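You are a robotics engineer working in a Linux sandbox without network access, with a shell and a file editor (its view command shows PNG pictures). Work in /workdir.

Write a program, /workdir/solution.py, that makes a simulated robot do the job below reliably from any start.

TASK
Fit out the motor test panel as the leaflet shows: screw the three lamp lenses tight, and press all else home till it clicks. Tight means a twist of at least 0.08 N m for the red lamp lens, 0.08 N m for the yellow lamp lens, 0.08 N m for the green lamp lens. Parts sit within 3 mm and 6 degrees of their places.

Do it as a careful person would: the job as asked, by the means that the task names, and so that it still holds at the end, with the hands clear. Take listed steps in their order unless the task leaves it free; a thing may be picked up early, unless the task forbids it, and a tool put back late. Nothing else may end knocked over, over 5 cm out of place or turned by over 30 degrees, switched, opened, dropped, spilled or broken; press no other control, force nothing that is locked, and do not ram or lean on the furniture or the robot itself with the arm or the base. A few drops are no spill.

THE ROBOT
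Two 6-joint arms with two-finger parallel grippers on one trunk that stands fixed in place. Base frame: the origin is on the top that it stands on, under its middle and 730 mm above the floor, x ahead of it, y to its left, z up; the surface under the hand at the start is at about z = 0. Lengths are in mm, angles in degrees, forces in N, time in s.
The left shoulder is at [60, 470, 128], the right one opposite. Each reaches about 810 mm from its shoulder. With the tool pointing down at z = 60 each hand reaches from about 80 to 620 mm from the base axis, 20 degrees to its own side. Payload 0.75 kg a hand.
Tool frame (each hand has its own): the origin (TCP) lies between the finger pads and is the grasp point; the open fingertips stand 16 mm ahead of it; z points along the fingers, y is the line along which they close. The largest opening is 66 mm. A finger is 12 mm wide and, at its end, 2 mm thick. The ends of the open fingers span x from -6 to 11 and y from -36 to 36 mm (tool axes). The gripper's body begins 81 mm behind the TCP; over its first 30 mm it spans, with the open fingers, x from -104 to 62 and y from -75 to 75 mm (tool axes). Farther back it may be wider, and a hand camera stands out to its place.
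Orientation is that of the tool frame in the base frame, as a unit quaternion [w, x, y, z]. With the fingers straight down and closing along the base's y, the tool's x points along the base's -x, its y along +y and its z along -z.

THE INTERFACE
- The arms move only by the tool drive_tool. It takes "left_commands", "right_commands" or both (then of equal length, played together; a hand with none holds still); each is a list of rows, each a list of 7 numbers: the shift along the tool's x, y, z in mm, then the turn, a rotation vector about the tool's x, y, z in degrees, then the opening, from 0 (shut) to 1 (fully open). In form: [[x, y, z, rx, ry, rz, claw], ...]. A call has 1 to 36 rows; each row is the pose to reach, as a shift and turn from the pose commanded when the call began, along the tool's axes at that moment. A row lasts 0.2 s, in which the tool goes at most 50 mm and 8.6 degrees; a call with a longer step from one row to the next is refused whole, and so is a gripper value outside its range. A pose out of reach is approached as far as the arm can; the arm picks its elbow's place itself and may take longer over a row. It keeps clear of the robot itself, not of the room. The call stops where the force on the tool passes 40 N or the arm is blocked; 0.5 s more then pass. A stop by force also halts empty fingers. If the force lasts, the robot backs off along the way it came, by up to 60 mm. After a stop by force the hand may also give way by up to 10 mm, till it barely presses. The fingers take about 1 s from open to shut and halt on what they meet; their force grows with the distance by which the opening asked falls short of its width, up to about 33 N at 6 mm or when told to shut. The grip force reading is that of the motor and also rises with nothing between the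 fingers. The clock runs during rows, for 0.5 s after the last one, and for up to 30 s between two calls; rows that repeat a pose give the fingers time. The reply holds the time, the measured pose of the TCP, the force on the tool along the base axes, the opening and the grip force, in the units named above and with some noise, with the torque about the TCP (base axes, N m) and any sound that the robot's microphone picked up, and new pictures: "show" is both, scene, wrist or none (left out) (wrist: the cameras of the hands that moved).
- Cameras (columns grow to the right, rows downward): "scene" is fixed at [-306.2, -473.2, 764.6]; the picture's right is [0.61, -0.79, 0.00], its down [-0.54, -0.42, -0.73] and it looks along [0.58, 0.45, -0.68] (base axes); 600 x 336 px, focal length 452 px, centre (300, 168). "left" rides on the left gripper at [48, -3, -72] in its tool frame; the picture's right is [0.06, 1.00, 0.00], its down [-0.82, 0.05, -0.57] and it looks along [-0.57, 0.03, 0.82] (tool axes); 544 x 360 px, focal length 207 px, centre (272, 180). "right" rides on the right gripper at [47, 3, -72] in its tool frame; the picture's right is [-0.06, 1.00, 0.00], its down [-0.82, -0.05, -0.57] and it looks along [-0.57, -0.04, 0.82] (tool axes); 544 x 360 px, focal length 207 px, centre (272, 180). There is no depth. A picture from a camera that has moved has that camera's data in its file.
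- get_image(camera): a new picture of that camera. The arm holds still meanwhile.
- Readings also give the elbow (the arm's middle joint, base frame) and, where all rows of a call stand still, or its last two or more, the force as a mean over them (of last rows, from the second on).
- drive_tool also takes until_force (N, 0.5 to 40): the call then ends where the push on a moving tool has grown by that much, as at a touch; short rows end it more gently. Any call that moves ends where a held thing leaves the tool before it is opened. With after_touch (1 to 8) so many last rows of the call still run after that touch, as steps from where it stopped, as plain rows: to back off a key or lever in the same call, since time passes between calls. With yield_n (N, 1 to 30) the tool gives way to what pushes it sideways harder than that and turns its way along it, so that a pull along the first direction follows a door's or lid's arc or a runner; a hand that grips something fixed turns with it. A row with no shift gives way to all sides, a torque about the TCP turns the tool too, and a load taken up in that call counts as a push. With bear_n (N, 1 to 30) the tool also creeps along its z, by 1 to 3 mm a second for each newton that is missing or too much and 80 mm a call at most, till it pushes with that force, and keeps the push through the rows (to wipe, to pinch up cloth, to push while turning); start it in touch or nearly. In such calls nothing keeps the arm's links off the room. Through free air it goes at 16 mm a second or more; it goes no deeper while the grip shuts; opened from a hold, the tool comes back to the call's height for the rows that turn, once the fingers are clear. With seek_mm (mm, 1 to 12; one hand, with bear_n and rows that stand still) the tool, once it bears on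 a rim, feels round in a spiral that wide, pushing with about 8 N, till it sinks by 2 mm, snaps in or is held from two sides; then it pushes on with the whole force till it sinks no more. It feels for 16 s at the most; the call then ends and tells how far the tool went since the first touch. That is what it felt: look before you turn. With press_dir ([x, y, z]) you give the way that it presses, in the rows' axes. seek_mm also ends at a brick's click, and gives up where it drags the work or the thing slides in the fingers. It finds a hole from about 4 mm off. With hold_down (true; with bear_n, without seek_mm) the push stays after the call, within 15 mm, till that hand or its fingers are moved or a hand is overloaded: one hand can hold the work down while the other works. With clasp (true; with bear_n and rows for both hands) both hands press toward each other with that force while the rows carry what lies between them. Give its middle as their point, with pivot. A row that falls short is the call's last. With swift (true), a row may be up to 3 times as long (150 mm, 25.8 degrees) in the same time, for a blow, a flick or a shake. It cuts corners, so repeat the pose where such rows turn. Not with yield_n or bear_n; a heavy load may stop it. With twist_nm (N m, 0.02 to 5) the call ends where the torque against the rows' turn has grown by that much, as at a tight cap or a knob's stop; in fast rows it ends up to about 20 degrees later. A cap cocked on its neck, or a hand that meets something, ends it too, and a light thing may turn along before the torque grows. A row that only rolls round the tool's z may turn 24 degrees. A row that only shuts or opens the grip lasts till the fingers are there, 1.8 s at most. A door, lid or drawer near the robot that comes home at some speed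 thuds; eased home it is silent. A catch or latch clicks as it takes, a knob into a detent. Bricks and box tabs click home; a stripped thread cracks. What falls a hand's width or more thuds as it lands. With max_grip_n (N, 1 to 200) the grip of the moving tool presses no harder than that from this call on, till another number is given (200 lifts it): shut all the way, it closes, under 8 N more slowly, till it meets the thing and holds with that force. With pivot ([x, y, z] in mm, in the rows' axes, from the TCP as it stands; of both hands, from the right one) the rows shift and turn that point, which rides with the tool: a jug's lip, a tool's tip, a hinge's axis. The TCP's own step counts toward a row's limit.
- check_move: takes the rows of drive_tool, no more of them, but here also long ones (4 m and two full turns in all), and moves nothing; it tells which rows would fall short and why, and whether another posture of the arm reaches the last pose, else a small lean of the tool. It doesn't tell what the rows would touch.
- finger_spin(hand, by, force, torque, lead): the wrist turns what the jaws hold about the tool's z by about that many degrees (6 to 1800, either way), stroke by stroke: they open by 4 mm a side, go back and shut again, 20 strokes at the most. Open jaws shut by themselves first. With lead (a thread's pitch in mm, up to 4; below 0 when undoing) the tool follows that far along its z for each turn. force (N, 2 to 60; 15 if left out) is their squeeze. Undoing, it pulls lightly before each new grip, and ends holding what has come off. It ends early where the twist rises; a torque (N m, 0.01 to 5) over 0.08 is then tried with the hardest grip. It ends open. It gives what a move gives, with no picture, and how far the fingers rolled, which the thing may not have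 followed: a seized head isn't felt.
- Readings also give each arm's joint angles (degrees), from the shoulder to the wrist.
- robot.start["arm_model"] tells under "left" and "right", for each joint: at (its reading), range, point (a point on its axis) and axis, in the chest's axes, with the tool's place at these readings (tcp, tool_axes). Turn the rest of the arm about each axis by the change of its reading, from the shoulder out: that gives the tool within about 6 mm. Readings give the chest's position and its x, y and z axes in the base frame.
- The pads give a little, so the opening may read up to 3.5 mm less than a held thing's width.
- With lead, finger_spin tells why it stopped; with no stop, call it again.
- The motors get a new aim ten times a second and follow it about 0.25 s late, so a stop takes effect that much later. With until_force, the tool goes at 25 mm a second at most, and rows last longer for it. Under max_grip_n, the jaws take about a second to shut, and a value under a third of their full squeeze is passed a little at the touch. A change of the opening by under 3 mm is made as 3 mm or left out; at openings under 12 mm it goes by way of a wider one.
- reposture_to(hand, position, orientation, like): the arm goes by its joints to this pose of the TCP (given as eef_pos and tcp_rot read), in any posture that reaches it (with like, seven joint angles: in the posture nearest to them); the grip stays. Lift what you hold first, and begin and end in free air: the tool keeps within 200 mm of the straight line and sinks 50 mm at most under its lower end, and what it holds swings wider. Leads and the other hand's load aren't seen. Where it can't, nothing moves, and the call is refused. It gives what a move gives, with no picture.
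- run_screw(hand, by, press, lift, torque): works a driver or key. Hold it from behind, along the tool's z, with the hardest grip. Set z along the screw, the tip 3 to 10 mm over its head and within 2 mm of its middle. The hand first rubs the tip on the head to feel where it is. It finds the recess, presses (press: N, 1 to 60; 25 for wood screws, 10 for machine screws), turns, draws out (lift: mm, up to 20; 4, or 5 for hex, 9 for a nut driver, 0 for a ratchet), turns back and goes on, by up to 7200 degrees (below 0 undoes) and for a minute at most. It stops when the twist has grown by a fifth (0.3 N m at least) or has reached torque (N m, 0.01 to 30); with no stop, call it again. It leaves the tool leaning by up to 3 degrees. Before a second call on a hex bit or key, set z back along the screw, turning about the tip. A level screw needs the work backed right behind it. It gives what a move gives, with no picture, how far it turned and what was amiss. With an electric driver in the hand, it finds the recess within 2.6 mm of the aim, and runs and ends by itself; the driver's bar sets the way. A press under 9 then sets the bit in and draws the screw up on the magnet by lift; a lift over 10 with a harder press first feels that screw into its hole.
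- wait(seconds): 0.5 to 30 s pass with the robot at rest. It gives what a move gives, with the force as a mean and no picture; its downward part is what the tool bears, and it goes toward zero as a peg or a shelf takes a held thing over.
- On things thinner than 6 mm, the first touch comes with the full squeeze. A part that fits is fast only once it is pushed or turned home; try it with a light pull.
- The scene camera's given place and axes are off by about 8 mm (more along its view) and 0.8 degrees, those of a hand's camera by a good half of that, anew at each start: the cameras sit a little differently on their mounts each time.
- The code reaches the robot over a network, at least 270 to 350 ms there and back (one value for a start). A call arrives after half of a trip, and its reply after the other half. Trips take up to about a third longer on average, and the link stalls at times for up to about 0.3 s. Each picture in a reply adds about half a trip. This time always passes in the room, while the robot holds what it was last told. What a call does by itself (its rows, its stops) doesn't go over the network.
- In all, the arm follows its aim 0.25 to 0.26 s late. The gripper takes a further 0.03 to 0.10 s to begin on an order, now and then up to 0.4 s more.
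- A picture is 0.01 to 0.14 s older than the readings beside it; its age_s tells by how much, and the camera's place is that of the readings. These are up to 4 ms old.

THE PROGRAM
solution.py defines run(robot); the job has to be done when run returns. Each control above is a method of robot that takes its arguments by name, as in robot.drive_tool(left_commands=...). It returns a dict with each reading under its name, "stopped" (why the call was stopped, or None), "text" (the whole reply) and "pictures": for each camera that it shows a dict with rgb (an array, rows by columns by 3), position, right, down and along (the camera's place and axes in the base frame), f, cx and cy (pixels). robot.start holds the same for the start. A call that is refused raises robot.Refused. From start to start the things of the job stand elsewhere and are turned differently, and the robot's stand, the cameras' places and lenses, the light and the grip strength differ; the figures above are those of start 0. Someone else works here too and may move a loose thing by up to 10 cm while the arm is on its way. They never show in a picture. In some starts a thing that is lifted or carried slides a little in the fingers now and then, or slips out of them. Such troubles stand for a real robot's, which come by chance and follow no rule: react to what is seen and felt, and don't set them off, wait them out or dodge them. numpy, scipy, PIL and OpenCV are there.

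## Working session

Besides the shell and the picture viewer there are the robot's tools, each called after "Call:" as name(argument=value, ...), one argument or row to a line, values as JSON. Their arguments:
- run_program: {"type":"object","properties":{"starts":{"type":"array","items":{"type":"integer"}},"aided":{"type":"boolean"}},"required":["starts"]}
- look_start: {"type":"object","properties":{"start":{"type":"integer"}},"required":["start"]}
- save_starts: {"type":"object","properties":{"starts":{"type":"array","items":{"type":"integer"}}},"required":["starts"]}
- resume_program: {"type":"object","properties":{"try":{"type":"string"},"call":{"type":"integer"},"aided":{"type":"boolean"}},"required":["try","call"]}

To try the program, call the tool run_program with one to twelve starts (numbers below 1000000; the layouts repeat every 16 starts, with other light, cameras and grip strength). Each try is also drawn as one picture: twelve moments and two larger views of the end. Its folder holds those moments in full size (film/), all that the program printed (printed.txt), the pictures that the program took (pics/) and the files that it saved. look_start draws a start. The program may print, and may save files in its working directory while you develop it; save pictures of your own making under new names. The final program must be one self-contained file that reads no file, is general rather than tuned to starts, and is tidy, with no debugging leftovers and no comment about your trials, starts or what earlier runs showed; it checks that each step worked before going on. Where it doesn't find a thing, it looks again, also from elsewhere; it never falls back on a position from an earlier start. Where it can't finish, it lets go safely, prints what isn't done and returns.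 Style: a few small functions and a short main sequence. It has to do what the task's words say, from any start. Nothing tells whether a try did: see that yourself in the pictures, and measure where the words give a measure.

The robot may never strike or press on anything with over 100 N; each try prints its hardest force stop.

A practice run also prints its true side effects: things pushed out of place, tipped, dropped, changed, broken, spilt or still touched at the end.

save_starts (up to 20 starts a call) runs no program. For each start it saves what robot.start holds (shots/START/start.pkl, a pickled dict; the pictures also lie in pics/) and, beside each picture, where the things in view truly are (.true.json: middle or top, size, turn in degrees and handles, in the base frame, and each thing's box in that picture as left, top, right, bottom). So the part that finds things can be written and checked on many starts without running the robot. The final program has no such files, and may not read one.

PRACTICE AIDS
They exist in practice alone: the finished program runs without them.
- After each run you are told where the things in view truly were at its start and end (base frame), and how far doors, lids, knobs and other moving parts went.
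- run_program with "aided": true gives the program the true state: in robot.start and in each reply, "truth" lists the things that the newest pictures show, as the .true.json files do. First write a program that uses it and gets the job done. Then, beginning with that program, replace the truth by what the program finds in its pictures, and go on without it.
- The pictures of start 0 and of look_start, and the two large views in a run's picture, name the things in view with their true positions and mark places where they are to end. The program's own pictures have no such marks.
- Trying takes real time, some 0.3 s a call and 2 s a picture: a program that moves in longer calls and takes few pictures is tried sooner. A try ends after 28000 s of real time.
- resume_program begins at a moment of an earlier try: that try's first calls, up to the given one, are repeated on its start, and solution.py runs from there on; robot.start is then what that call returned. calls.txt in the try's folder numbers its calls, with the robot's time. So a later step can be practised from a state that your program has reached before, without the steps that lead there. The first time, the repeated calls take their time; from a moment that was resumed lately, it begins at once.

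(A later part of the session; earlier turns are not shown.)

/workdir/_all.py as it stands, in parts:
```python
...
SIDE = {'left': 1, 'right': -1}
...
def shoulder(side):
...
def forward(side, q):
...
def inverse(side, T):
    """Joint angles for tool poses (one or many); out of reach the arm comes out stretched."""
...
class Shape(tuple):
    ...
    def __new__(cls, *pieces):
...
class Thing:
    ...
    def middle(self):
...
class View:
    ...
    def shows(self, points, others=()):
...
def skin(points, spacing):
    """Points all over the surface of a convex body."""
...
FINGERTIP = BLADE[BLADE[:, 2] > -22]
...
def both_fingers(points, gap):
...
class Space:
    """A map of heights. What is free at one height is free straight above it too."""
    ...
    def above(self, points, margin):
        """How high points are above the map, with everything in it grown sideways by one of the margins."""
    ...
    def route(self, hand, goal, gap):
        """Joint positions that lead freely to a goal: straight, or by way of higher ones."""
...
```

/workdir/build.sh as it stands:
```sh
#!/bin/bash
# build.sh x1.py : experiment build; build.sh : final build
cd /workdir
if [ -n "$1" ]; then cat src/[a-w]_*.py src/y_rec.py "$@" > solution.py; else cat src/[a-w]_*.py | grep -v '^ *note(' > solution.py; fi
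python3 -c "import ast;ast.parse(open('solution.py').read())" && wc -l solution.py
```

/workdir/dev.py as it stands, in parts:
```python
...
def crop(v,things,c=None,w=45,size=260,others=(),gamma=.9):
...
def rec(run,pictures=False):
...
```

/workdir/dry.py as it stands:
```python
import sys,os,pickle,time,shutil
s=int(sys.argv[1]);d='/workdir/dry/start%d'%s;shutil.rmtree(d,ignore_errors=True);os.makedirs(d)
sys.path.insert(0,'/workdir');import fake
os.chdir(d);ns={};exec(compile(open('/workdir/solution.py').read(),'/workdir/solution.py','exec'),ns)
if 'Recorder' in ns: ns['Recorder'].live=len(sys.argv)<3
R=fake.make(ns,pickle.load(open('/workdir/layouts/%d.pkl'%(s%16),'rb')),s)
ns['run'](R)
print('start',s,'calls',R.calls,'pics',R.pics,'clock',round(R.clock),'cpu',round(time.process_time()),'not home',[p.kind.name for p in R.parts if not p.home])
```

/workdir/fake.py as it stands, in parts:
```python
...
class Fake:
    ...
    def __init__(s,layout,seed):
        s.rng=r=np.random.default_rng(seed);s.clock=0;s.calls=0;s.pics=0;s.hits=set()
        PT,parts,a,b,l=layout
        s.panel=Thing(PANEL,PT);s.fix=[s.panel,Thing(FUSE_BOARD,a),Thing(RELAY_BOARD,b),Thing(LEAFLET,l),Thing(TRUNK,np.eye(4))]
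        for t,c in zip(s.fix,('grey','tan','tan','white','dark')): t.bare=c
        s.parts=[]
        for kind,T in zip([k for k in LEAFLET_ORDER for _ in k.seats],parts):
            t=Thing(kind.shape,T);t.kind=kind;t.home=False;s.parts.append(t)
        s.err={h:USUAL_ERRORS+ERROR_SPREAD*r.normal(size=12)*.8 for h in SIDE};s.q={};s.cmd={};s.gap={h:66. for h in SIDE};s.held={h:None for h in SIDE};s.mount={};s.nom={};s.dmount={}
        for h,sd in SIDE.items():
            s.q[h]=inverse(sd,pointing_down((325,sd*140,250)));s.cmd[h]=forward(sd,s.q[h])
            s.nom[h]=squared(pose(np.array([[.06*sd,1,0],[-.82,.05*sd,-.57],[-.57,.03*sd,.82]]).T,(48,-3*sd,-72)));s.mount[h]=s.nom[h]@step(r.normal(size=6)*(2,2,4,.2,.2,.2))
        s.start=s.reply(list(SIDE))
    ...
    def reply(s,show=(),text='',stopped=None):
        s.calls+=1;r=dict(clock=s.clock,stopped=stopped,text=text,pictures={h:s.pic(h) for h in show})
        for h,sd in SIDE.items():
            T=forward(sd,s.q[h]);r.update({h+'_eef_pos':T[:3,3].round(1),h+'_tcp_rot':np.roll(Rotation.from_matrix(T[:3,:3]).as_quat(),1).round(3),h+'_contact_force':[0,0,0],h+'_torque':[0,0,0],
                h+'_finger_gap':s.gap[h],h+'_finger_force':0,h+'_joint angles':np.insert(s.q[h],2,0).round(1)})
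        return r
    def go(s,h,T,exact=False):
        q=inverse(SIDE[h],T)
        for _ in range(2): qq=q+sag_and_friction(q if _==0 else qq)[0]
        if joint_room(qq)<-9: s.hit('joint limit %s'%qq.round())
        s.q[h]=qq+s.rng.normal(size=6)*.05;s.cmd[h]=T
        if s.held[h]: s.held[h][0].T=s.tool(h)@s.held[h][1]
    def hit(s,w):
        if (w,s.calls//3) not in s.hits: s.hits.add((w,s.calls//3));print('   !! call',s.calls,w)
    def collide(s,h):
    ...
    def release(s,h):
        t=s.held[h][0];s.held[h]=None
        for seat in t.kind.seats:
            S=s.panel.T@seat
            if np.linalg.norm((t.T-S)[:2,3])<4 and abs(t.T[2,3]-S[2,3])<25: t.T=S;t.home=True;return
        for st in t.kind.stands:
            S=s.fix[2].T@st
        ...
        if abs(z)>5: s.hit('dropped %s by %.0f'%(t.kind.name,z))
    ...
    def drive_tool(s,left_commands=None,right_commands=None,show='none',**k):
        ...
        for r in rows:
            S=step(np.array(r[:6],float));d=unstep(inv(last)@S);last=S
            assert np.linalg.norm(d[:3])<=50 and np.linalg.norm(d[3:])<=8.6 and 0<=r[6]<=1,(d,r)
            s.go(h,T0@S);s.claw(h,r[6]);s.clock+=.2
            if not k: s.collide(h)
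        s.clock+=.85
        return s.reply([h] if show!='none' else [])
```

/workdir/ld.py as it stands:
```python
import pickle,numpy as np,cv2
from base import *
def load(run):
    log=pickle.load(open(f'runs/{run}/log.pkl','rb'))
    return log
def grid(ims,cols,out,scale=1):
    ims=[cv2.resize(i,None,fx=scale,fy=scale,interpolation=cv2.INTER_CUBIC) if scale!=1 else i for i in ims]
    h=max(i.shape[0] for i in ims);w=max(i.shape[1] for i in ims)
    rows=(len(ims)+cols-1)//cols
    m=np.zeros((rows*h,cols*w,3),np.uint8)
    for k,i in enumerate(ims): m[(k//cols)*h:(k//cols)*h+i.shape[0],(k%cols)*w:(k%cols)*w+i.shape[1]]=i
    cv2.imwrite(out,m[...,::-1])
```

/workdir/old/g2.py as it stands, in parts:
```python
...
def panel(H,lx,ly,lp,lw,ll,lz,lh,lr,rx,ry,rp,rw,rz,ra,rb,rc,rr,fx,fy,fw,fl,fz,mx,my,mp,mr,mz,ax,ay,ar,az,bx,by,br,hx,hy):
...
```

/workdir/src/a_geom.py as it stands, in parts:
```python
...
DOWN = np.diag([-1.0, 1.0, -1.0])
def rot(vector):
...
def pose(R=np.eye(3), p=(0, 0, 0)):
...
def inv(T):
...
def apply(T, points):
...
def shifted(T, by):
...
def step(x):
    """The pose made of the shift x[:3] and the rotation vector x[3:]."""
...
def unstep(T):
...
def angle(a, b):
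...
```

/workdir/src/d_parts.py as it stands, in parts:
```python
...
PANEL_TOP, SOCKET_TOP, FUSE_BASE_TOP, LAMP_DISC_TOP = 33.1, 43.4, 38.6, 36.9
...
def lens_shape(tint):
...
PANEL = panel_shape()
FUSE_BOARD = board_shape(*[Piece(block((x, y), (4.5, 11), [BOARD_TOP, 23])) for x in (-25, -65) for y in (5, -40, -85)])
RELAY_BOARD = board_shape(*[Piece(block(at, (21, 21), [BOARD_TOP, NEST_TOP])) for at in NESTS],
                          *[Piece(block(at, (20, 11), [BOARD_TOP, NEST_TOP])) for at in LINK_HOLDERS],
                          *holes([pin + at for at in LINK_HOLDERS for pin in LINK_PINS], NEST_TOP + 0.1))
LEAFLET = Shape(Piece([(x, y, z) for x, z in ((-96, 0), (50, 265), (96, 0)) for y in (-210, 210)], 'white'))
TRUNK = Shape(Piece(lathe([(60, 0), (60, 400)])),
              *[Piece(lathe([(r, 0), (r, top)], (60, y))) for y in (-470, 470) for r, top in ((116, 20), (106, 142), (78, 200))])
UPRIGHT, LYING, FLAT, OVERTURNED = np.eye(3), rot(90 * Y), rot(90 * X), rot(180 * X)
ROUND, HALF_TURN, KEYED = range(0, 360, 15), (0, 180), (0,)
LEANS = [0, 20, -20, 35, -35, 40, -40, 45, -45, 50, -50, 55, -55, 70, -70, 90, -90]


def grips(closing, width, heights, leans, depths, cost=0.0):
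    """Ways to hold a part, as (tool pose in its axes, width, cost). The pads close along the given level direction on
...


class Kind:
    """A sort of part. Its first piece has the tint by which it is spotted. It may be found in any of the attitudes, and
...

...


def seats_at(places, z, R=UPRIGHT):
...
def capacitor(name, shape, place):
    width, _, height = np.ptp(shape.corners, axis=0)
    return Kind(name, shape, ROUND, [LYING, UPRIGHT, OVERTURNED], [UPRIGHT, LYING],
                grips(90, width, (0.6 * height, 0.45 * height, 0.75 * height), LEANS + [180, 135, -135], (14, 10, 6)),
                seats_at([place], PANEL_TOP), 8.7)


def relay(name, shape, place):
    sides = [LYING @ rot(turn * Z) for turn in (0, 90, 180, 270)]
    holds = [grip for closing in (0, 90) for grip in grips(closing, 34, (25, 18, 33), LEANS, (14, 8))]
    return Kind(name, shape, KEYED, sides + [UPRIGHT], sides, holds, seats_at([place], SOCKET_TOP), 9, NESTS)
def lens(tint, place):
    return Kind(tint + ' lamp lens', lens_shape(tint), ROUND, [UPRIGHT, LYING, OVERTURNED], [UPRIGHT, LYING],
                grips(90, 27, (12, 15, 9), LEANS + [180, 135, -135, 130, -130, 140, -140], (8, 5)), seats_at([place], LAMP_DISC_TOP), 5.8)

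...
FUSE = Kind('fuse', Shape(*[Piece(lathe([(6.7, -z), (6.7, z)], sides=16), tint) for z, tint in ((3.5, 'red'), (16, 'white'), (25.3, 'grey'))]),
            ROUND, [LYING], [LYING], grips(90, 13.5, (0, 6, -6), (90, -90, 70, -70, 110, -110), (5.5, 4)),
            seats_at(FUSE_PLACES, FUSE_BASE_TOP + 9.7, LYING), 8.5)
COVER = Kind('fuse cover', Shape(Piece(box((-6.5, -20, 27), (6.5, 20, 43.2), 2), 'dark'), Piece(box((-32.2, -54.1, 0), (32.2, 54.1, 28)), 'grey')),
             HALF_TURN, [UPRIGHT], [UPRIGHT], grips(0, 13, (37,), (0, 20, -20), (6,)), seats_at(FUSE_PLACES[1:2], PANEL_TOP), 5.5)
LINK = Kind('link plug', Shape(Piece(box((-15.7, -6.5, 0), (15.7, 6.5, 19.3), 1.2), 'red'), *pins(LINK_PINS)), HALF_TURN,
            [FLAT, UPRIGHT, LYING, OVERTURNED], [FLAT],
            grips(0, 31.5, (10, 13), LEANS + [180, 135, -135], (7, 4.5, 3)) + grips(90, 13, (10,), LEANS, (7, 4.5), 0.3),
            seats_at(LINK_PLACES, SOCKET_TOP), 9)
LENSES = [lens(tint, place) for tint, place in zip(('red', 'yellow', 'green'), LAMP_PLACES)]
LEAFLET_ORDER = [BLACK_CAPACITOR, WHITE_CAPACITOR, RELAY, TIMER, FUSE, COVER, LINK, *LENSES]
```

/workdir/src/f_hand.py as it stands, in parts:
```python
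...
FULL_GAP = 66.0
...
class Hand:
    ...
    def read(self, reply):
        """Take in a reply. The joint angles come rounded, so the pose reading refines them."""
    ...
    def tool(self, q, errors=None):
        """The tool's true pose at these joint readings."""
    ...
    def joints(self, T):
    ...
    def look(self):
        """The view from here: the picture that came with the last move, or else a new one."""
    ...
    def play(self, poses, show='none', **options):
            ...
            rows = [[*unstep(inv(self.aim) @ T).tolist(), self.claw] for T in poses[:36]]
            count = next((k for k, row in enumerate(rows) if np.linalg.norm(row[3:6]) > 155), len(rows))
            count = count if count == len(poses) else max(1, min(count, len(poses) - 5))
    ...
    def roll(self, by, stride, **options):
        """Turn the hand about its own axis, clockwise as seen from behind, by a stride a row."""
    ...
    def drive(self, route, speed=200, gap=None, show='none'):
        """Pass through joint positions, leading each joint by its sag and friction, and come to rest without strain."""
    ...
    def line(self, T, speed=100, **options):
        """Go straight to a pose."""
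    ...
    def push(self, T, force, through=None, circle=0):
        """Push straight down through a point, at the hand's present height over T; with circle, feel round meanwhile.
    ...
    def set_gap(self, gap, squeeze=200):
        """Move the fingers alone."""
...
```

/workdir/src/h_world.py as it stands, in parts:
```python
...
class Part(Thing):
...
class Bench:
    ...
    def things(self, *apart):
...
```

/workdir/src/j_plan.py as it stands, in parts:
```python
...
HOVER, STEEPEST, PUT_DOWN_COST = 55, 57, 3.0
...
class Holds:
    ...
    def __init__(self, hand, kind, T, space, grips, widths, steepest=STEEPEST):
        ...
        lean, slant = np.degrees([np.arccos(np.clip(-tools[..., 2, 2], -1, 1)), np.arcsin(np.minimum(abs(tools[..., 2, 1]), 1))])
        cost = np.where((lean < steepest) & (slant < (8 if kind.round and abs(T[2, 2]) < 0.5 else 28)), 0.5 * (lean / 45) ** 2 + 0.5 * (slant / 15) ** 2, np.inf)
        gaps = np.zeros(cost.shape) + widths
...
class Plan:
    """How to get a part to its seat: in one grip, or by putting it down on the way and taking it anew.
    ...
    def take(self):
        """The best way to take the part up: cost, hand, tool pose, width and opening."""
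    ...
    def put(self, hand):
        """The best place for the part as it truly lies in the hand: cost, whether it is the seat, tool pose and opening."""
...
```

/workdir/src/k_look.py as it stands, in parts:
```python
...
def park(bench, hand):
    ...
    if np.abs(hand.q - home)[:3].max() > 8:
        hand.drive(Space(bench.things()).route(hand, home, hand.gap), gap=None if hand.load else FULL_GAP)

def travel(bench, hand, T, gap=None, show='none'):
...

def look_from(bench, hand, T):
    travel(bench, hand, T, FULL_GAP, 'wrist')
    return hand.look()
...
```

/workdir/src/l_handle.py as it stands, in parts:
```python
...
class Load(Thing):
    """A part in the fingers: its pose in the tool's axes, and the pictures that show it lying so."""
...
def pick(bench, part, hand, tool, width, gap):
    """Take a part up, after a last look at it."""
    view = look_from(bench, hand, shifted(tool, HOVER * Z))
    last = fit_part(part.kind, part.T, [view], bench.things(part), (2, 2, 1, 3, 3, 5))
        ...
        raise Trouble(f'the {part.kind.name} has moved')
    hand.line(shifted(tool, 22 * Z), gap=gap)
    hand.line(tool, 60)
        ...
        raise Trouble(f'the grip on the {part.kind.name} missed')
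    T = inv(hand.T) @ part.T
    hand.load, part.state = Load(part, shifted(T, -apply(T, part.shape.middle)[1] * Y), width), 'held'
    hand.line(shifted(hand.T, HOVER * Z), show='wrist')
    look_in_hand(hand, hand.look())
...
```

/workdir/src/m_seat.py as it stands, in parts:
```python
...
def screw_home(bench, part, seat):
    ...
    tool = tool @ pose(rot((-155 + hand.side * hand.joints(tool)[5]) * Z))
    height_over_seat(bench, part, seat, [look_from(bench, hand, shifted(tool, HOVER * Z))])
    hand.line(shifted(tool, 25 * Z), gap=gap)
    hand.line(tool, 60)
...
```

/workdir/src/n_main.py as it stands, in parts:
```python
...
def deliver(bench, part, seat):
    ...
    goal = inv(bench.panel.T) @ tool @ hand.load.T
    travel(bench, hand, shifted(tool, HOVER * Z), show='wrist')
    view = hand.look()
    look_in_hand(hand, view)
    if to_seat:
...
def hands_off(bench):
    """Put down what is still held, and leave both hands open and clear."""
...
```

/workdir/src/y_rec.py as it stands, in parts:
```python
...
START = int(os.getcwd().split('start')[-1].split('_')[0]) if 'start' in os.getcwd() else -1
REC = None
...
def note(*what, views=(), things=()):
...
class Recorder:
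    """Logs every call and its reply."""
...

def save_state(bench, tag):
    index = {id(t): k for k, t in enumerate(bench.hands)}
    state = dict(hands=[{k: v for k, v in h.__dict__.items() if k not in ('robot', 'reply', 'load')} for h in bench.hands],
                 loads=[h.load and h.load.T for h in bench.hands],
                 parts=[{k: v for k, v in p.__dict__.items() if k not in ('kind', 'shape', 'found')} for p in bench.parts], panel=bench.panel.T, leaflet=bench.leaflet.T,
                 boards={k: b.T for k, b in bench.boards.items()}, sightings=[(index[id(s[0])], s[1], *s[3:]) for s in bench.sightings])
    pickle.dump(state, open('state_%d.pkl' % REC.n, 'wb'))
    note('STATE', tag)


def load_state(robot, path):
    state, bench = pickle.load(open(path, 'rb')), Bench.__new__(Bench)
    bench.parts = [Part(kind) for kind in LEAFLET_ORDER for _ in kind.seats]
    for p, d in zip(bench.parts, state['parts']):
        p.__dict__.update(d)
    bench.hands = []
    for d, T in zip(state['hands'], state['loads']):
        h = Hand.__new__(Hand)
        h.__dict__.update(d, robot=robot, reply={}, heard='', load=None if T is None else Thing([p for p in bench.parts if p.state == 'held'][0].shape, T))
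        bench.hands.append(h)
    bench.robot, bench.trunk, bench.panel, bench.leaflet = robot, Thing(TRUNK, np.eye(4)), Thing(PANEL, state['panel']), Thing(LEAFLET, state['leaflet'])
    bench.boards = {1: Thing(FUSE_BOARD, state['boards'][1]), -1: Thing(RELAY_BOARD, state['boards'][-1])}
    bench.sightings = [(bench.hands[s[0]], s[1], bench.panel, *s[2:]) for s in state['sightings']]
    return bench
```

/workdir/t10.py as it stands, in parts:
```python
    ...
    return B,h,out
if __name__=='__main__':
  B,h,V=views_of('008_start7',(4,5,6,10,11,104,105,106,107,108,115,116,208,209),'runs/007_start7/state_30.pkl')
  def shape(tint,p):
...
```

```bash
cd /workdir; cat > ed.py <<'E'
def sub(f,a,b,n=1):
    f='/workdir/'+f;s=open(f).read();assert s.count(a)==n,(f,a,s.count(a));open(f,'w').write(s.replace(a,b))
def cut(f,a,b,new):
    f='/workdir/'+f;s=open(f).read();i=s.index(a);j=s.index(b,i+1) if b else len(s);open(f,'w').write(s[:i]+new+s[j:])
E
python3 - <<'E'
from ed import *
sub('src/f_hand.py','> 155), len(rows))','> 166), len(rows))')
sub('src/k_look.py',"""        hand.drive(Space(bench.things()).route(hand, home, hand.gap), gap=None if hand.load else FULL_GAP)""","""        hand.drive(Space(bench.things()).route(hand, home, hand.gap))""")
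sub('src/k_look.py',"""def look_from(bench, hand, T):
    travel(bench, hand, T, FULL_GAP, 'wrist')""","""def look_from(bench, hand, T, gap=FULL_GAP):
    travel(bench, hand, T, gap, 'wrist')""")
sub('src/l_handle.py',"view = look_from(bench, hand, shifted(tool, HOVER * Z))","view = look_from(bench, hand, shifted(tool, HOVER * Z), gap)")
sub('src/l_handle.py',"hand.line(shifted(tool, 22 * Z), gap=gap)","hand.line(shifted(tool, 22 * Z))")
sub('src/m_seat.py',"[look_from(bench, hand, shifted(tool, HOVER * Z))])\n    hand.line(shifted(tool, 25 * Z), gap=gap)","[look_from(bench, hand, shifted(tool, HOVER * Z), gap)])\n    hand.line(shifted(tool, 25 * Z))")
sub('src/n_main.py',"""    travel(bench, hand, shifted(tool, HOVER * Z), show='wrist')
    view = hand.look()
""","""    view = look_from(bench, hand, shifted(tool, HOVER * Z), None)
""")
# fake
sub('fake.py',"s.hits=set()","s.hits=set();s.heard=None;s.stop=None;s.trouble=float(os.environ.get('TROUBLE',0));s.moved=0;s.rolled={}")
sub('fake.py',"s.calls+=1;r=dict(clock=s.clock,stopped=stopped,","s.calls+=1;heard,s.heard=s.heard,None;r=dict(heard=heard,clock=s.clock,stopped=stopped,")
cut('fake.py',"        s.q[h]=qq+s.rng","    def hit(","""        before=s.tool(h);s.q[h]=qq+s.rng.normal(size=6)*.05;s.cmd[h]=T
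        if s.held[h]:
            t,L=s.held[h];old=t.T;P=s.tool(h)@L;floor=None
            for seat in t.kind.seats:
                S=s.panel.T@seat;d=np.linalg.norm((P-S)[:2,3])
                if d<12 and P[2,3]<S[2,3]+t.kind.entry:
                    if t.kind in LENSES:
                        r=s.rolled[t]=s.rolled.get(t,0)+max(0,unstep(inv(before)@s.tool(h))[5]);floor=S[2,3]+max(0,5.8*(1-r/1000))
                        if r>1000: s.stop='twist';t.home=True
                    elif d<2.5:
                        floor=S[2,3]
                        if P[2,3]<floor-4 and not t.home: t.home=True;s.heard='snap'
                    else: floor=S[2,3]+t.kind.entry
            if floor is None and np.linalg.norm((P-old)[:2,3])<3: floor=P[2,3]-Space([x for x in s.fix[1:3]]).above(apply(P,t.shape.corners),0).min() if not t.kind.stands else None
            if floor is not None and P[2,3]<floor:
                e=s.err[h];sh=shoulder(SIDE[h]);s.q[h]=inverse(SIDE[h],inv(pose(p=sh)@step(e[6:])@pose(p=-sh))@shifted(s.tool(h),(floor-P[2,3])*Z))-e[:6]
            t.T=s.tool(h)@L
            if t.T[2,3]>90 and s.rng.random()<s.trouble*.012:
                if s.rng.random()<.6: s.held[h]=(t,step(s.rng.normal(size=6)*(2,0,2,0,6,0))@L);print('   ** slide',s.calls,t.kind.name)
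                else: s.held[h]=None;s.gap[h]=0;s.toss(t,40);s.stop='it left the tool';print('   ** drop',s.calls,t.kind.name,t.middle.round())
        elif s.trouble and s.moved<2:
            for t in s.parts:
                if not t.home and 60<np.linalg.norm(t.middle-s.tool(h)[:3,3])<75 and t.middle[2]<35 and s.rng.random()<.05: s.moved+=1;s.toss(t,100);print('   ** moved',s.calls,t.kind.name)
    def toss(s,t,r):
        sp=Space([x for x in s.fix+s.parts if x is not t])
        for k in range(500):
            T=pose(rot(s.rng.uniform(0,360)*Z)@t.kind.attitudes[0],t.middle+s.rng.uniform(-r-k/5,r+k/5,3)*.7);P=apply(T,skin(t.shape.corners,5));hs=P[:,2]-sp.above(P,0)
            if np.ptp(hs)<.5 and hs[0]<35: t.T=shifted(T,(hs[0]-P[:,2].min())*Z);return
""")
cut('fake.py',"            if np.linalg.norm((t.T-S)[:2,3])<4","        for st in","            if np.linalg.norm((t.T-S)[:2,3])<4 and abs(t.T[2,3]-S[2,3])<25: t.T=S if t.home else shifted(S,(t.T-S)[2,3]*Z);return\n")
sub('fake.py',"assert np.linalg.norm(d[:3])<=50 and np.linalg.norm(d[3:])<=8.6 and","assert np.linalg.norm(d[:3])<=50 and (np.linalg.norm(d[3:])<=8.6 or abs(d[:5]).max()<1e-3 and abs(d[5])<24) and")
sub('fake.py',"            if not k: s.collide(h)\n","""            s.collide(h)
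            stop,s.stop=s.stop,None
            if stop and (stop!='twist' or 'twist_nm' in k): s.cmd[h]=forward(SIDE[h],s.q[h]);return s.reply(stopped=stop)
""")
E
cat > x3.py <<'E'


def tight_test(hand, tool):
    """lag against slow extra turning"""
    turned = tool @ pose(rot(-hand.side * (hand.q - hand.joints(tool))[5] * Z))
    hand.push(turned, 3)
    hard = DESTROY and abs(tool[1, 3] - BENCH[0].panel.T[1, 3] + 75) < 10
    if hard:
        hand.set_gap(0)
    q0 = hand.q[5]
    for k in range(14 if hard else 5):
        if abs(hand.q[5]) > 166:
            break
        hand.roll(8 if hard and k > 3 else 3, 1)
        note('  extra', -hand.side * (hand.q[5] - q0), -hand.side * (inverse(hand.side, hand.aim) - hand.q)[5], hand.reply[hand.name + '_torque'][2], hand.reply[hand.name + '_finger_force'])


DESTROY = START in (7, 3)
BENCH = []
_Bench, _run, _survey, _fit_out = Bench, run, survey, fit_out


class Bench(_Bench):
    def __init__(self, robot):
        super().__init__(robot)
        BENCH.append(self)


def fit_out(bench, kind, seat):
    save_state(bench, kind.name)
    try:
        _fit_out(bench, kind, seat)
    except Trouble as trouble:
        note('GIVE UP', trouble)
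        hands_off(bench)


def run(robot):
    _run(Recorder(robot))
E
python3 - <<'E'
from ed import *
cut('src/y_rec.py',"def save_state(",None,'''def save_state(bench, tag):
    index = {id(t): k for k, t in enumerate(bench.hands)}
    state = dict(hands=[{k: v for k, v in h.__dict__.items() if k not in ('robot', 'reply', 'load')} for h in bench.hands],
                 parts=[{k: v for k, v in p.__dict__.items() if k not in ('kind', 'shape', 'found')} for p in bench.parts], panel=bench.panel.T, leaflet=bench.leaflet.T,
                 boards={k: b.T for k, b in bench.boards.items()}, sightings=[(index[id(s[0])], s[1], *s[3:]) for s in bench.sightings])
    pickle.dump(state, open('state_%d.pkl' % REC.n, 'wb'))


def load_state(robot, path):
    state, bench = pickle.load(open(path, 'rb')), Bench.__new__(Bench)
    bench.parts = [Part(kind) for kind in LEAFLET_ORDER for _ in kind.seats]
    for p, d in zip(bench.parts, state['parts']):
        p.__dict__.update(d)
    bench.hands, bench.ruled_out, bench.chance = [], [], np.random.default_rng(0)
    for d in state['hands']:
        h = Hand.__new__(Hand)
        h.__dict__.update(d, robot=robot, reply={}, clicked=False, load=None)
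        bench.hands.append(h)
    bench.trunk, bench.panel, bench.leaflet = Thing(TRUNK, np.eye(4)), Thing(PANEL, state['panel']), Thing(LEAFLET, state['leaflet'])
    bench.boards = {1: Thing(FUSE_BOARD, state['boards'][1]), -1: Thing(RELAY_BOARD, state['boards'][-1])}
    bench.sightings = [(bench.hands[s[0]], s[1], bench.panel, *s[2:]) for s in state['sightings']]
    return bench
''')
E
./build.sh x3.py; (time python3 dry.py 16 > dry_16.txt 2>&1) 2>&1 | grep real & python3 dry.py 3 > dry_3.txt 2>&1; wait; tail -20 dry_16.txt dry_3.txt
```

```text
1695 solution.py
real	2m29.844stail: option used in invalid context -- 2
```

```bash
cd /workdir; tail -n 30 dry_16.txt; tail -n 30 dry_3.txt; grep -v "   find" dry/start16/notes.txt | cut -c1-170 | tail -n 45
```

```text
   !! call 133 left hand in tan
there is no way to grip the fuse; trying again
there is no way to grip the fuse; trying again
there is no way to grip the fuse; trying again
there is no way to grip the fuse; trying again
there is no way to grip the fuse; trying again
there is no way to grip the fuse; trying again
there is no way to grip the fuse; trying again
there is no way to grip the fuse; trying again
there is no way to grip the fuse; trying again
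there is no way to grip the fuse; trying again
there is no way to grip the fuse; trying again
there is no way to grip the fuse; trying again
there is no way to grip the fuse; trying again
there is no way to grip the fuse; trying again
there is no way to grip the fuse; trying again
there is no way to grip the fuse; trying again
there is no way to grip the fuse; trying again
there is no way to grip the fuse; trying again
there is no way to grip the fuse; trying again
there is no way to grip the fuse; trying again
there is no way to grip the fuse; trying again
there is no way to grip the fuse; trying again
   !! call 259 left hand in fuse cover
   !! call 310 right hand in tan
   !! call 414 left hand in tan
   !! call 431 right hand in grey
   !! call 490 left hand in grey
All parts are home and the lenses are tight.
start 16 calls 537 pics 166 clock 1220 cpu 152 not home ['fuse']
   !! call 53 left hand in tan
   !! call 136 left hand in tan
   !! call 153 left hand in fuse cover
there is no way to grip the link plug; trying again
there is no way to grip the link plug; trying again
there is no way to grip the link plug; trying again
there is no way to grip the link plug; trying again
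there is no way to grip the link plug; trying again
there is no way to grip the link plug; trying again
there is no way to grip the link plug; trying again
there is no way to grip the link plug; trying again
there is no way to grip the link plug; trying again
there is no way to grip the link plug; trying again
there is no way to grip the link plug; trying again
there is no way to grip the link plug; trying again
there is no way to grip the link plug; trying again
there is no way to grip the link plug; trying again
there is no way to grip the link plug; trying again
there is no way to grip the link plug; trying again
there is no way to grip the link plug; trying again
there is no way to grip the link plug; trying again
there is no way to grip the link plug; trying again
there is no way to grip the link plug; trying again
there is no way to grip the link plug; trying again
there is no way to grip the link plug; trying again
   !! call 377 right hand in grey
   !! call 423 right hand in tan
All parts are home and the lenses are tight.
start 3 calls 491 pics 151 clock 1076 cpu 173 not home ['link plug']
410 926s take 1.04 left [269.83 -189.48 29.89] 43.63 27 43.00
412 936s last look 0.98 87 [-0.02 0.1 0.1 ]
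414 940s at grip [-0.24 -0.5 0.34 -0.08 -0.08 -0.01] [0 0 0]
415 941s shut 25.30 27 [-0.56 0.31 -0.76 0.13 0. -0.05] [0 0 0]
416 943s in hand 0.98 0.98 52 0.98 52 [0.2 -0.02 -0.12 -0.21 -0.5 -0.01] [0.2 -0.02 -0.12 -0.21 -0.5 -0.01]
416 943s deliver 0.56 True [207.58 55.48 52.76] 45.57 43.00
417 951s in hand 0.94 0.90 52 0.90 52 [-0.05 -0. 0.06 -0.1 -0.05 -0.04] [-0.08 -0. 0.14 -0.19 -0.2 -0. ]
417 951s panel 0.90 272 [0.09 -0.11 -0.1 ]
420 956s above [0.35 0.01 9.66 -0.01 0.04 0.09] [0 0 0]
422 960s feel 0 [-1.52 5.09 6.07 1.44 0.59 -0.06] [0 0 0]
429 982s over seat 0.99 56 [0.01 -0.08 5.8 ] 0.12
435 997s stroke None 155.00 [-1.77 -3.58 -1.43] [0 0 0] 0 0.08 25.26
443 1015s stroke None 155.00 [-0.77 -3.57 -4.02] [0 0 0] 0 0.08 25.27
452 1035s stroke None 154.91 [-1.13 -3.15 -2.07] [0 0 0] 0 0.17 25.27
459 1047s stroke twist -80.12 [-0.57 -3.31 -3.36] [0 0 0] 0 0.00 25.27
461 1051s extra 3.08 0.07 0 0
462 1052s extra 6.10 0.06 0 0
463 1054s extra 9.09 0.06 0 0
464 1056s extra 12.09 0.07 0 0
465 1057s extra 15.09 0.06 0 0
471 1075s over seat 0.98 69 [0.05 0.02 0.29] 0.09
471 1075s HOME yellow lamp lens
474 1087s locate green lamp lens 0.97 104 [227.25 -377.5 16.21] 1.98 [-0.21 0.08 -0.12]
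474 1087s take 0.03 right [227.7 -374.95 23.52] 1.98 27 43.00
475 1090s last look 0.99 55 [0.09 -0. 0.04]
477 1094s at grip [-0.48 -0.31 -0.38 -0.12 0.15 0.1 ] [0 0 0]
478 1095s shut 25.29 27 [0.75 0.28 0.4 0.06 -0.11 0.02] [0 0 0]
479 1097s in hand 0.98 0.98 52 0.97 53 [-0.46 0.02 -0.17 -0.03 -0.22 0.05] [-0.14 0.07 -0.42 0.08 -1.28 -0.03]
479 1097s deliver 0.00 True [214.97 -20.22 57.08] 0.45 43.00
480 1101s in hand 0.98 0.98 52 0.98 52 [-0.02 0.01 0.01 0.04 0.04 -0.03] [-0.24 -0.04 0.25 -0.11 0.54 0. ]
480 1101s panel 0.92 217 [-0.08 -0.1 -0.86]
481 1103s above [-0.35 0.04 9.36 -0.06 0.06 0.08] [0 0 0]
483 1107s feel 0 [-0.83 -4.44 5.86 -1.62 0.52 0. ] [0 0 0]
488 1121s over seat 0.99 57 [-0.15 -0.04 5.98] 0.15
494 1135s stroke None -154.99 [-1.74 3.42 -2.12] [0 0 0] 0 0.08 25.17
503 1155s stroke None -154.99 [-1.54 3.49 -2.63] [0 0 0] 0 0.08 25.16
511 1173s stroke None -155.00 [-0.83 4.05 -4.81] [0 0 0] 0 0.09 25.16
519 1187s stroke twist 80.19 [-1.66 3.85 -0.5 ] [0 0 0] 0 0.00 25.16
521 1191s extra 2.91 0.01 0 0
522 1192s extra 5.99 -0.08 0 0
523 1194s extra 9.00 -0.09 0 0
524 1196s extra 11.99 -0.07 0 0
525 1197s extra 15.08 -0.17 0 0
531 1213s over seat 0.98 69 [-0.11 -0.05 0.3 ] 0.15
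531 1213s HOME green lamp lens
```

```bash
cd /workdir; grep -B3 -m1 "take inf" dry/start16/notes.txt | cut -c1-200; grep -B3 -m1 "take inf" dry/start3/notes.txt| cut -c1-200; ls dry/start16/*.pkl dry/start3/*.pkl | tr '\n' ' '
cat >> dev.py <<'E'
def top_view(B,c,w=90,size=420,tools=(),apart=()):
    sp=Space(B.things(*apart));im=np.zeros((size,size,3),np.uint8)+(60,90,70);sc=size/(2*w)
    px=lambda P:np.round(np.c_[size/2-(P[:,1]-c[1])*sc,size/2-(P[:,0]-c[0])*sc]).astype(np.int32)
    im=im.astype(np.uint8);ps=[(apply(t.T,t.shape[k].points),t) for t in B.things() for k in t.shape.solids]
    for P,t in sorted(ps,key=lambda x:x[0][:,2].max()):
        z=P[:,2].max();col=(int(min(255,90+z*3)),)*3 if not hasattr(t,'kind') else (int(min(255,120+z*3)),90,60)
        h=cv2.convexHull(px(P));cv2.fillConvexPoly(im,h,col);cv2.polylines(im,[h],True,(0,0,0))
    for T,g in tools:
        for p in px(apply(T,both_fingers(FINGERTIP,g))): cv2.circle(im,tuple(p),1,(0,255,255),-1)
    return im
E
```

```text
158 420s feel 3 [-2.01 3.13 8.73 1.24 0.78 0.06] [0 0 0]
161 426s HOME fuse
163 431s locate fuse 0.90 292 [149. 329.74 11.34] 90.75 [0.07 0.2 -0.34]
163 431s take inf left [146.25 327.36 0.89] 179.25 13.50 13.50
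206 539s feel 3 [-3.01 -3.55 9.24 -1.29 0.91 0.07] [0 0 0]
209 544s HOME link plug
211 550s locate link plug 0.94 169 [406.87 -327.06 18.18] 86.96 [-0.14 -0.02 -0.19]
211 550s take inf left [395.24 -334.84 15.92] 86.96 31.50 31.50
dry/start16/rec.pkl dry/start16/state_127.pkl dry/start16/state_144.pkl dry/start16/state_161.pkl dry/start16/state_254.pkl dry/start16/state_270.pkl dry/start16/state_288.pkl dry/start16/state_30.pkl dry/start16/state_305.pkl dry/start16/state_335.pkl dry/start16/state_393.pkl dry/start16/state_44.pkl dry/start16/state_471.pkl dry/start16/state_60.pkl dry/start16/state_94.pkl dry/start3/rec.pkl dry/start3/state_115.pkl dry/start3/state_131.pkl dry/start3/state_148.pkl dry/start3/state_162.pkl dry/start3/state_179.pkl dry/start3/state_209.pkl dry/start3/state_30.pkl dry/start3/state_302.pkl dry/start3/state_359.pkl dry/start3/state_418.pkl dry/start3/state_48.pkl dry/start3/state_65.pkl dry/start3/state_82.pkl dry/start3/state_98.pkl 
```

```bash
cd /workdir; python3 - <<'E'
from dev import *
ims=[]
for f,k in (('dry/start16/state_161.pkl',FUSE),('dry/start3/state_209.pkl',LINK)):
    B=load_state(None,f);p=[p for p in B.parts if p.kind is k and p.state=='loose'][0];print(p.middle,angle(p.T[:3,2],Z));ims.append(top_view(B,p.middle,70))
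for s,c,p in ((16,'left',(148,327,7)),(3,'right',(407,-328,16))):
    B=load_state(None,'runs/007_start%d/state_30.pkl'%s);h=[h for h in B.hands if h.name==c][0];best=None
    for n,a,r in rec('007_start%d'%s,True)[:31]:
        if c+'_eef_pos' in r: h.read(r)
        if c in r['pictures'] and n!='start':
            v=h.view(r['pictures'][c],h.q,h.gap)
            if v.shows(np.array([p],float))[0]:
                d=np.linalg.norm(v.T[:3,3]-p)
                if best is None or d<best[0]: best=(d,v)
    ims.append(crop(best[1],[],np.array(p,float),70,420))
grid(ims,4,'v/a.png')
E
```

```text
[148.93 329.54  11.69] 91.51817858953746
[ 407.   -327.04   18.37] 86.17233042836824
```

View /workdir/v/a.png

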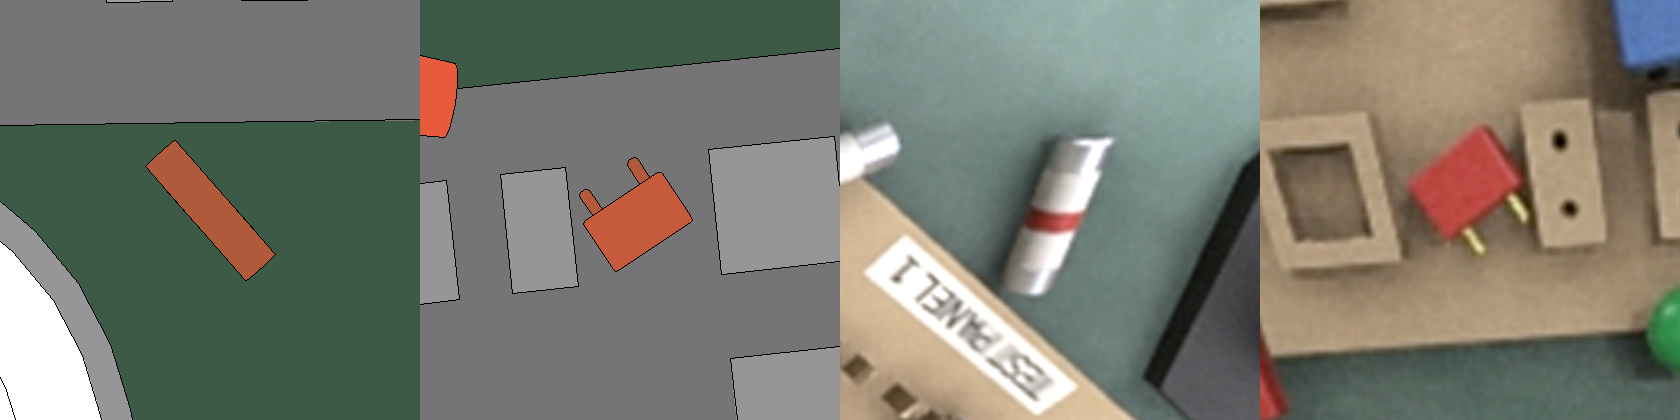

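```bash
cd /workdir; python3 - <<'E'
from ed import *
cut('src/d_parts.py',"def grips(","class Kind:",'''def grips(R, width, heights, leans, depths, cost=0.0):
    """Ways to hold a part, as (tool pose in its axes, width, cost). The tool is turned by R and then leans. Its pads
    close on the point of the part's axis at one of the heights, which lies so deep behind the fingertips."""
    found = []
    for (i, height), lean, depth, roll in itertools.product(enumerate(heights), leans, depths, (0, 180)):
        turned, pad = R @ rot(lean * Y) @ rot(roll * Z), (3.5 * min(1, 6 / depth), 0, 16 - depth)
        found.append((pose(turned, height * Z - turned @ pad), width, cost + 0.1 * i + 0.6 * (1 - depth / max(depths)) ** 2))
    return found


''')
sub('src/d_parts.py',"LEANS = [0, 20,","ALONG_X, ALONG_Y, ALONG_Z = rot(-90 * Z) @ DOWN, DOWN, FLAT  # the line along which the fingers close\nLEANS = [0, 20,")
sub('src/d_parts.py',"""    return Kind(name, shape, ROUND, [LYING, UPRIGHT, OVERTURNED], [UPRIGHT, LYING],
                grips(90, width, (0.6 * height, 0.45 * height, 0.75 * height), LEANS + [180, 135, -135], (14, 10, 6)),
                seats_at([place], PANEL_TOP), 8.7)""","""    holds = grips(ALONG_Y, width, height * np.array([0.6, 0.45, 0.75]), LEANS + [180, 135, -135], (14, 10, 6))
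    holds += grips(ALONG_Z, height, [height / 2], [0], (8, 4), 2)
    return Kind(name, shape, ROUND, [LYING, UPRIGHT, OVERTURNED], [UPRIGHT, LYING], holds, seats_at([place], PANEL_TOP), 8.7)""")
sub('src/d_parts.py',"for closing in (0, 90) for grip in grips(closing, 34,","for closing in (ALONG_X, ALONG_Y) for grip in grips(closing, 34,")
sub('src/d_parts.py',"""    return Kind(tint + ' lamp lens', lens_shape(tint), ROUND, [UPRIGHT, LYING, OVERTURNED], [UPRIGHT, LYING],
                grips(90, 27, (12, 15, 9), LEANS + [180, 135, -135, 130, -130, 140, -140], (8, 5)), seats_at([place], LAMP_DISC_TOP), 5.8)""",
"""    holds = grips(ALONG_Y, 27, (12, 15, 9), LEANS + [180, 135, -135, 130, -130, 140, -140], (8, 5, 3))
    return Kind(tint + ' lamp lens', lens_shape(tint), ROUND, [UPRIGHT, LYING, OVERTURNED], [UPRIGHT, LYING], holds, seats_at([place], LAMP_DISC_TOP), 5.8)""")
sub('src/d_parts.py',"grips(90, 13.5, (0, 6, -6), (90, -90, 70, -70, 110, -110), (5.5, 4)),","\n            grips(ALONG_Y, 13.5, (0, 6, -6, 12, -12), (90, 70, 110, 50, 130), (5.5, 4, 2.5)) + grips(ALONG_Z, 51, [0], [0], (5, 3), 1),")
sub('src/d_parts.py',"[LYING], [LYING], \n","[LYING], [LYING],\n")
sub('src/d_parts.py',"grips(0, 13, (37,), (0, 20, -20), (6,))","grips(ALONG_X, 13, [37], (0, 20, -20, 35, -35), [6])")
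sub('src/d_parts.py',"grips(0, 31.5, (10, 13), LEANS + [180, 135, -135], (7, 4.5, 3)) + grips(90, 13, (10,), LEANS, (7, 4.5), 0.3),",
"grips(ALONG_X, 31.5, (10, 13), LEANS + [180, 135, -135], (7, 4.5, 3, 1)) + grips(ALONG_Y, 13, [10], LEANS, (7, 4.5), 0.3)\n            + grips(ALONG_Z, 19.3, [9.7], (0, 20, -20, 180, 160, -160), (3, 1), 1),")
sub('src/j_plan.py',"(slant < (8 if kind.round and abs(T[2, 2]) < 0.5 else 28))","(slant < 32)")
sub('src/l_handle.py',"""    T = inv(hand.T) @ part.T
    hand.load, part.state = Load(part, shifted(T, -apply(T, part.shape.middle)[1] * Y), width), 'held'
""","""    centred = shifted(inv(hand.T) @ part.T, -(inv(hand.T) @ tool)[1, 3] * Y)
    hand.load, part.state = Load(part, centred, width), 'held'
""")
E
cat > t11.py <<'E'
from dev import *
import fake
def chain(B,p,seat,n=4):
    T0=p.T;o='';ok=False
    for k in range(n):
        P=Plan(B,p,seat);c,h,tool,w,gap=P.take();o+=' | %.1f %s(%d,%d) l%d w%d g%d'%(c,h.name[0],*tool[:2,3],angle(tool[:3,2],-Z),w,gap-w)
        if np.isinf(c): break
        h.load=Load(p,inv(tool)@p.T,w);c,home,tool,gap=P.put(h);o+=' -> %s(%d,%d) l%d'%('S' if home else '',*tool[:2,3],angle(tool[:3,2],-Z));p.T=tool@h.load.T;h.load=None
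        if home: ok=True;break
    p.T=T0
    return ok,k,o
if __name__=='__main__':
  for f,k in (('dry/start16/state_161.pkl',FUSE),('dry/start3/state_209.pkl',LINK)):
    B=load_state(None,f);p=[p for p in B.parts if p.kind is k and p.state=='loose'][0];t0=time.time();p.T=shifted(p.T,(-5 if k is FUSE else -2.5)*Z);print(chain(B,p,k.seats[2]),time.time()-t0)
  rng=np.random.default_rng(int(sys.argv[1]));ims=[];n=0;tot=0
  for s in (16,1,2,3,7):
    B=load_state(None,'runs/007_start%d/state_30.pkl'%s);seats=[x for k in LEAFLET_ORDER for x in k.seats]
    for p,seat in zip(B.parts,seats):
        if p.T is not None:
          sp=Space(B.things(p));T0=p.T
          for rep in range(2):
            for k in range(900):
                R=p.kind.attitudes[rng.integers(4 if p.kind.stands else 3 if p.kind in LENSES else 1)]
                T=pose(rot(rng.uniform(0,360)*Z)@R,T0[:3,3]+rng.uniform(-70,70,3));P=apply(T,skin(p.shape.corners,5));hs=P[:,2]-sp.above(P,0)
                if np.ptp(hs)<.5 and hs[0]<12: p.T=shifted(T,(hs[0]-P[:,2].min())*Z);break
            t0=time.time();ok,k,o=chain(B,p,seat);n+=1;tot+=time.time()-t0
            if not ok or k>1: print(s,p.kind.name,p.middle.round(),ok,o);ims+=[top_view(B,p.middle,80,240)]*(not ok)
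        p.T=B.panel.T@seat;p.state='home'
  print(n,tot/n)
  if ims: grid(ims,6,'v/a.png')
E
python3 t11.py 0
```

```text
(True, 0, ' | 2.2 l(154,329) l15 w13 g7 -> S(287,163) l0') 0.21097803115844727
(True, 1, ' | 5.9 r(405,-332) l3 w19 g15 -> (166,-273) l0 | 1.8 r(175,-282) l40 w31 g16 -> S(329,-111) l50') 0.9311726093292236
16 orange relay [ 155. -273.   17.] True  | 8.5 r(154,-270) l0 w34 g7 -> (476,-216) l0 | 4.3 r(463,-216) l40 w34 g16 -> (350,-309) l50 | 0.1 r(351,-317) l0 w34 g16 -> S(356,17) l0
16 yellow lamp lens [ 274. -111.   13.] False  | inf l(266,-113) l90 w27 g0
2 blue timer [ 124. -266.   17.] True  | 7.4 r(125,-268) l0 w34 g16 -> (495,-210) l0 | 4.2 r(489,-210) l40 w34 g16 -> (288,-318) l50 | 0.0 r(282,-318) l0 w34 g16 -> S(356,-47) l0
3 orange relay [ 152. -270.   17.] True  | 7.4 r(148,-273) l0 w34 g16 -> (147,-162) l0 | 4.2 r(142,-164) l45 w34 g16 -> (404,-374) l44 | 0.0 r(405,-374) l0 w34 g16 -> S(396,-30) l0
138 0.6529754071995832
```

```bash
cd /workdir; ./build.sh x3.py; (TROUBLE=1 python3 dry.py 2 > dry_2.txt 2>&1 &  TROUBLE=1 python3 dry.py 7 > dry_7.txt 2>&1; wait); cat dry_2.txt | cut -c1-150 | tail -n 50; echo; cat dry_7.txt | cut -c1-150| tail -n 50
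```

```text
1697 solution.py
   ** moved 33 black capacitor
the black capacitor is not where it was; trying again
   ** moved 55 white capacitor
the white capacitor is not where it was; trying again
   !! call 106 dropped blue timer by -6
   !! call 130 left hand in tan
the fuse does not go in; trying again
the fuse does not go in; trying again
the fuse does not go in; trying again
the fuse does not go in; trying again
the fuse does not go in; trying again
the fuse does not go in; trying again
the fuse does not go in; trying again
   ** slide 305 link plug
   !! call 320 right hand in tan
   !! call 424 right hand in grey
All parts are home and the lenses are tight.
start 2 calls 529 pics 137 clock 1322 cpu 139 not home []

   ** moved 50 white capacitor
the white capacitor is not where it was; trying again
   ** moved 55 white capacitor
the white capacitor is not where it was; trying again
   ** slide 144 fuse
   !! call 189 right hand in tan
   !! call 222 right hand in tan
the link plug does not go in; trying again
   !! call 333 left hand in grey
All parts are home and the lenses are tight.
start 7 calls 445 pics 124 clock 1069 cpu 127 not home []
```

```bash
cd /workdir; sed -i 's/DESTROY = START in (7, 3)/DESTROY = START in (39, 35)/' x3.py; ./build.sh x3.py
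```

```text
1697 solution.py
```

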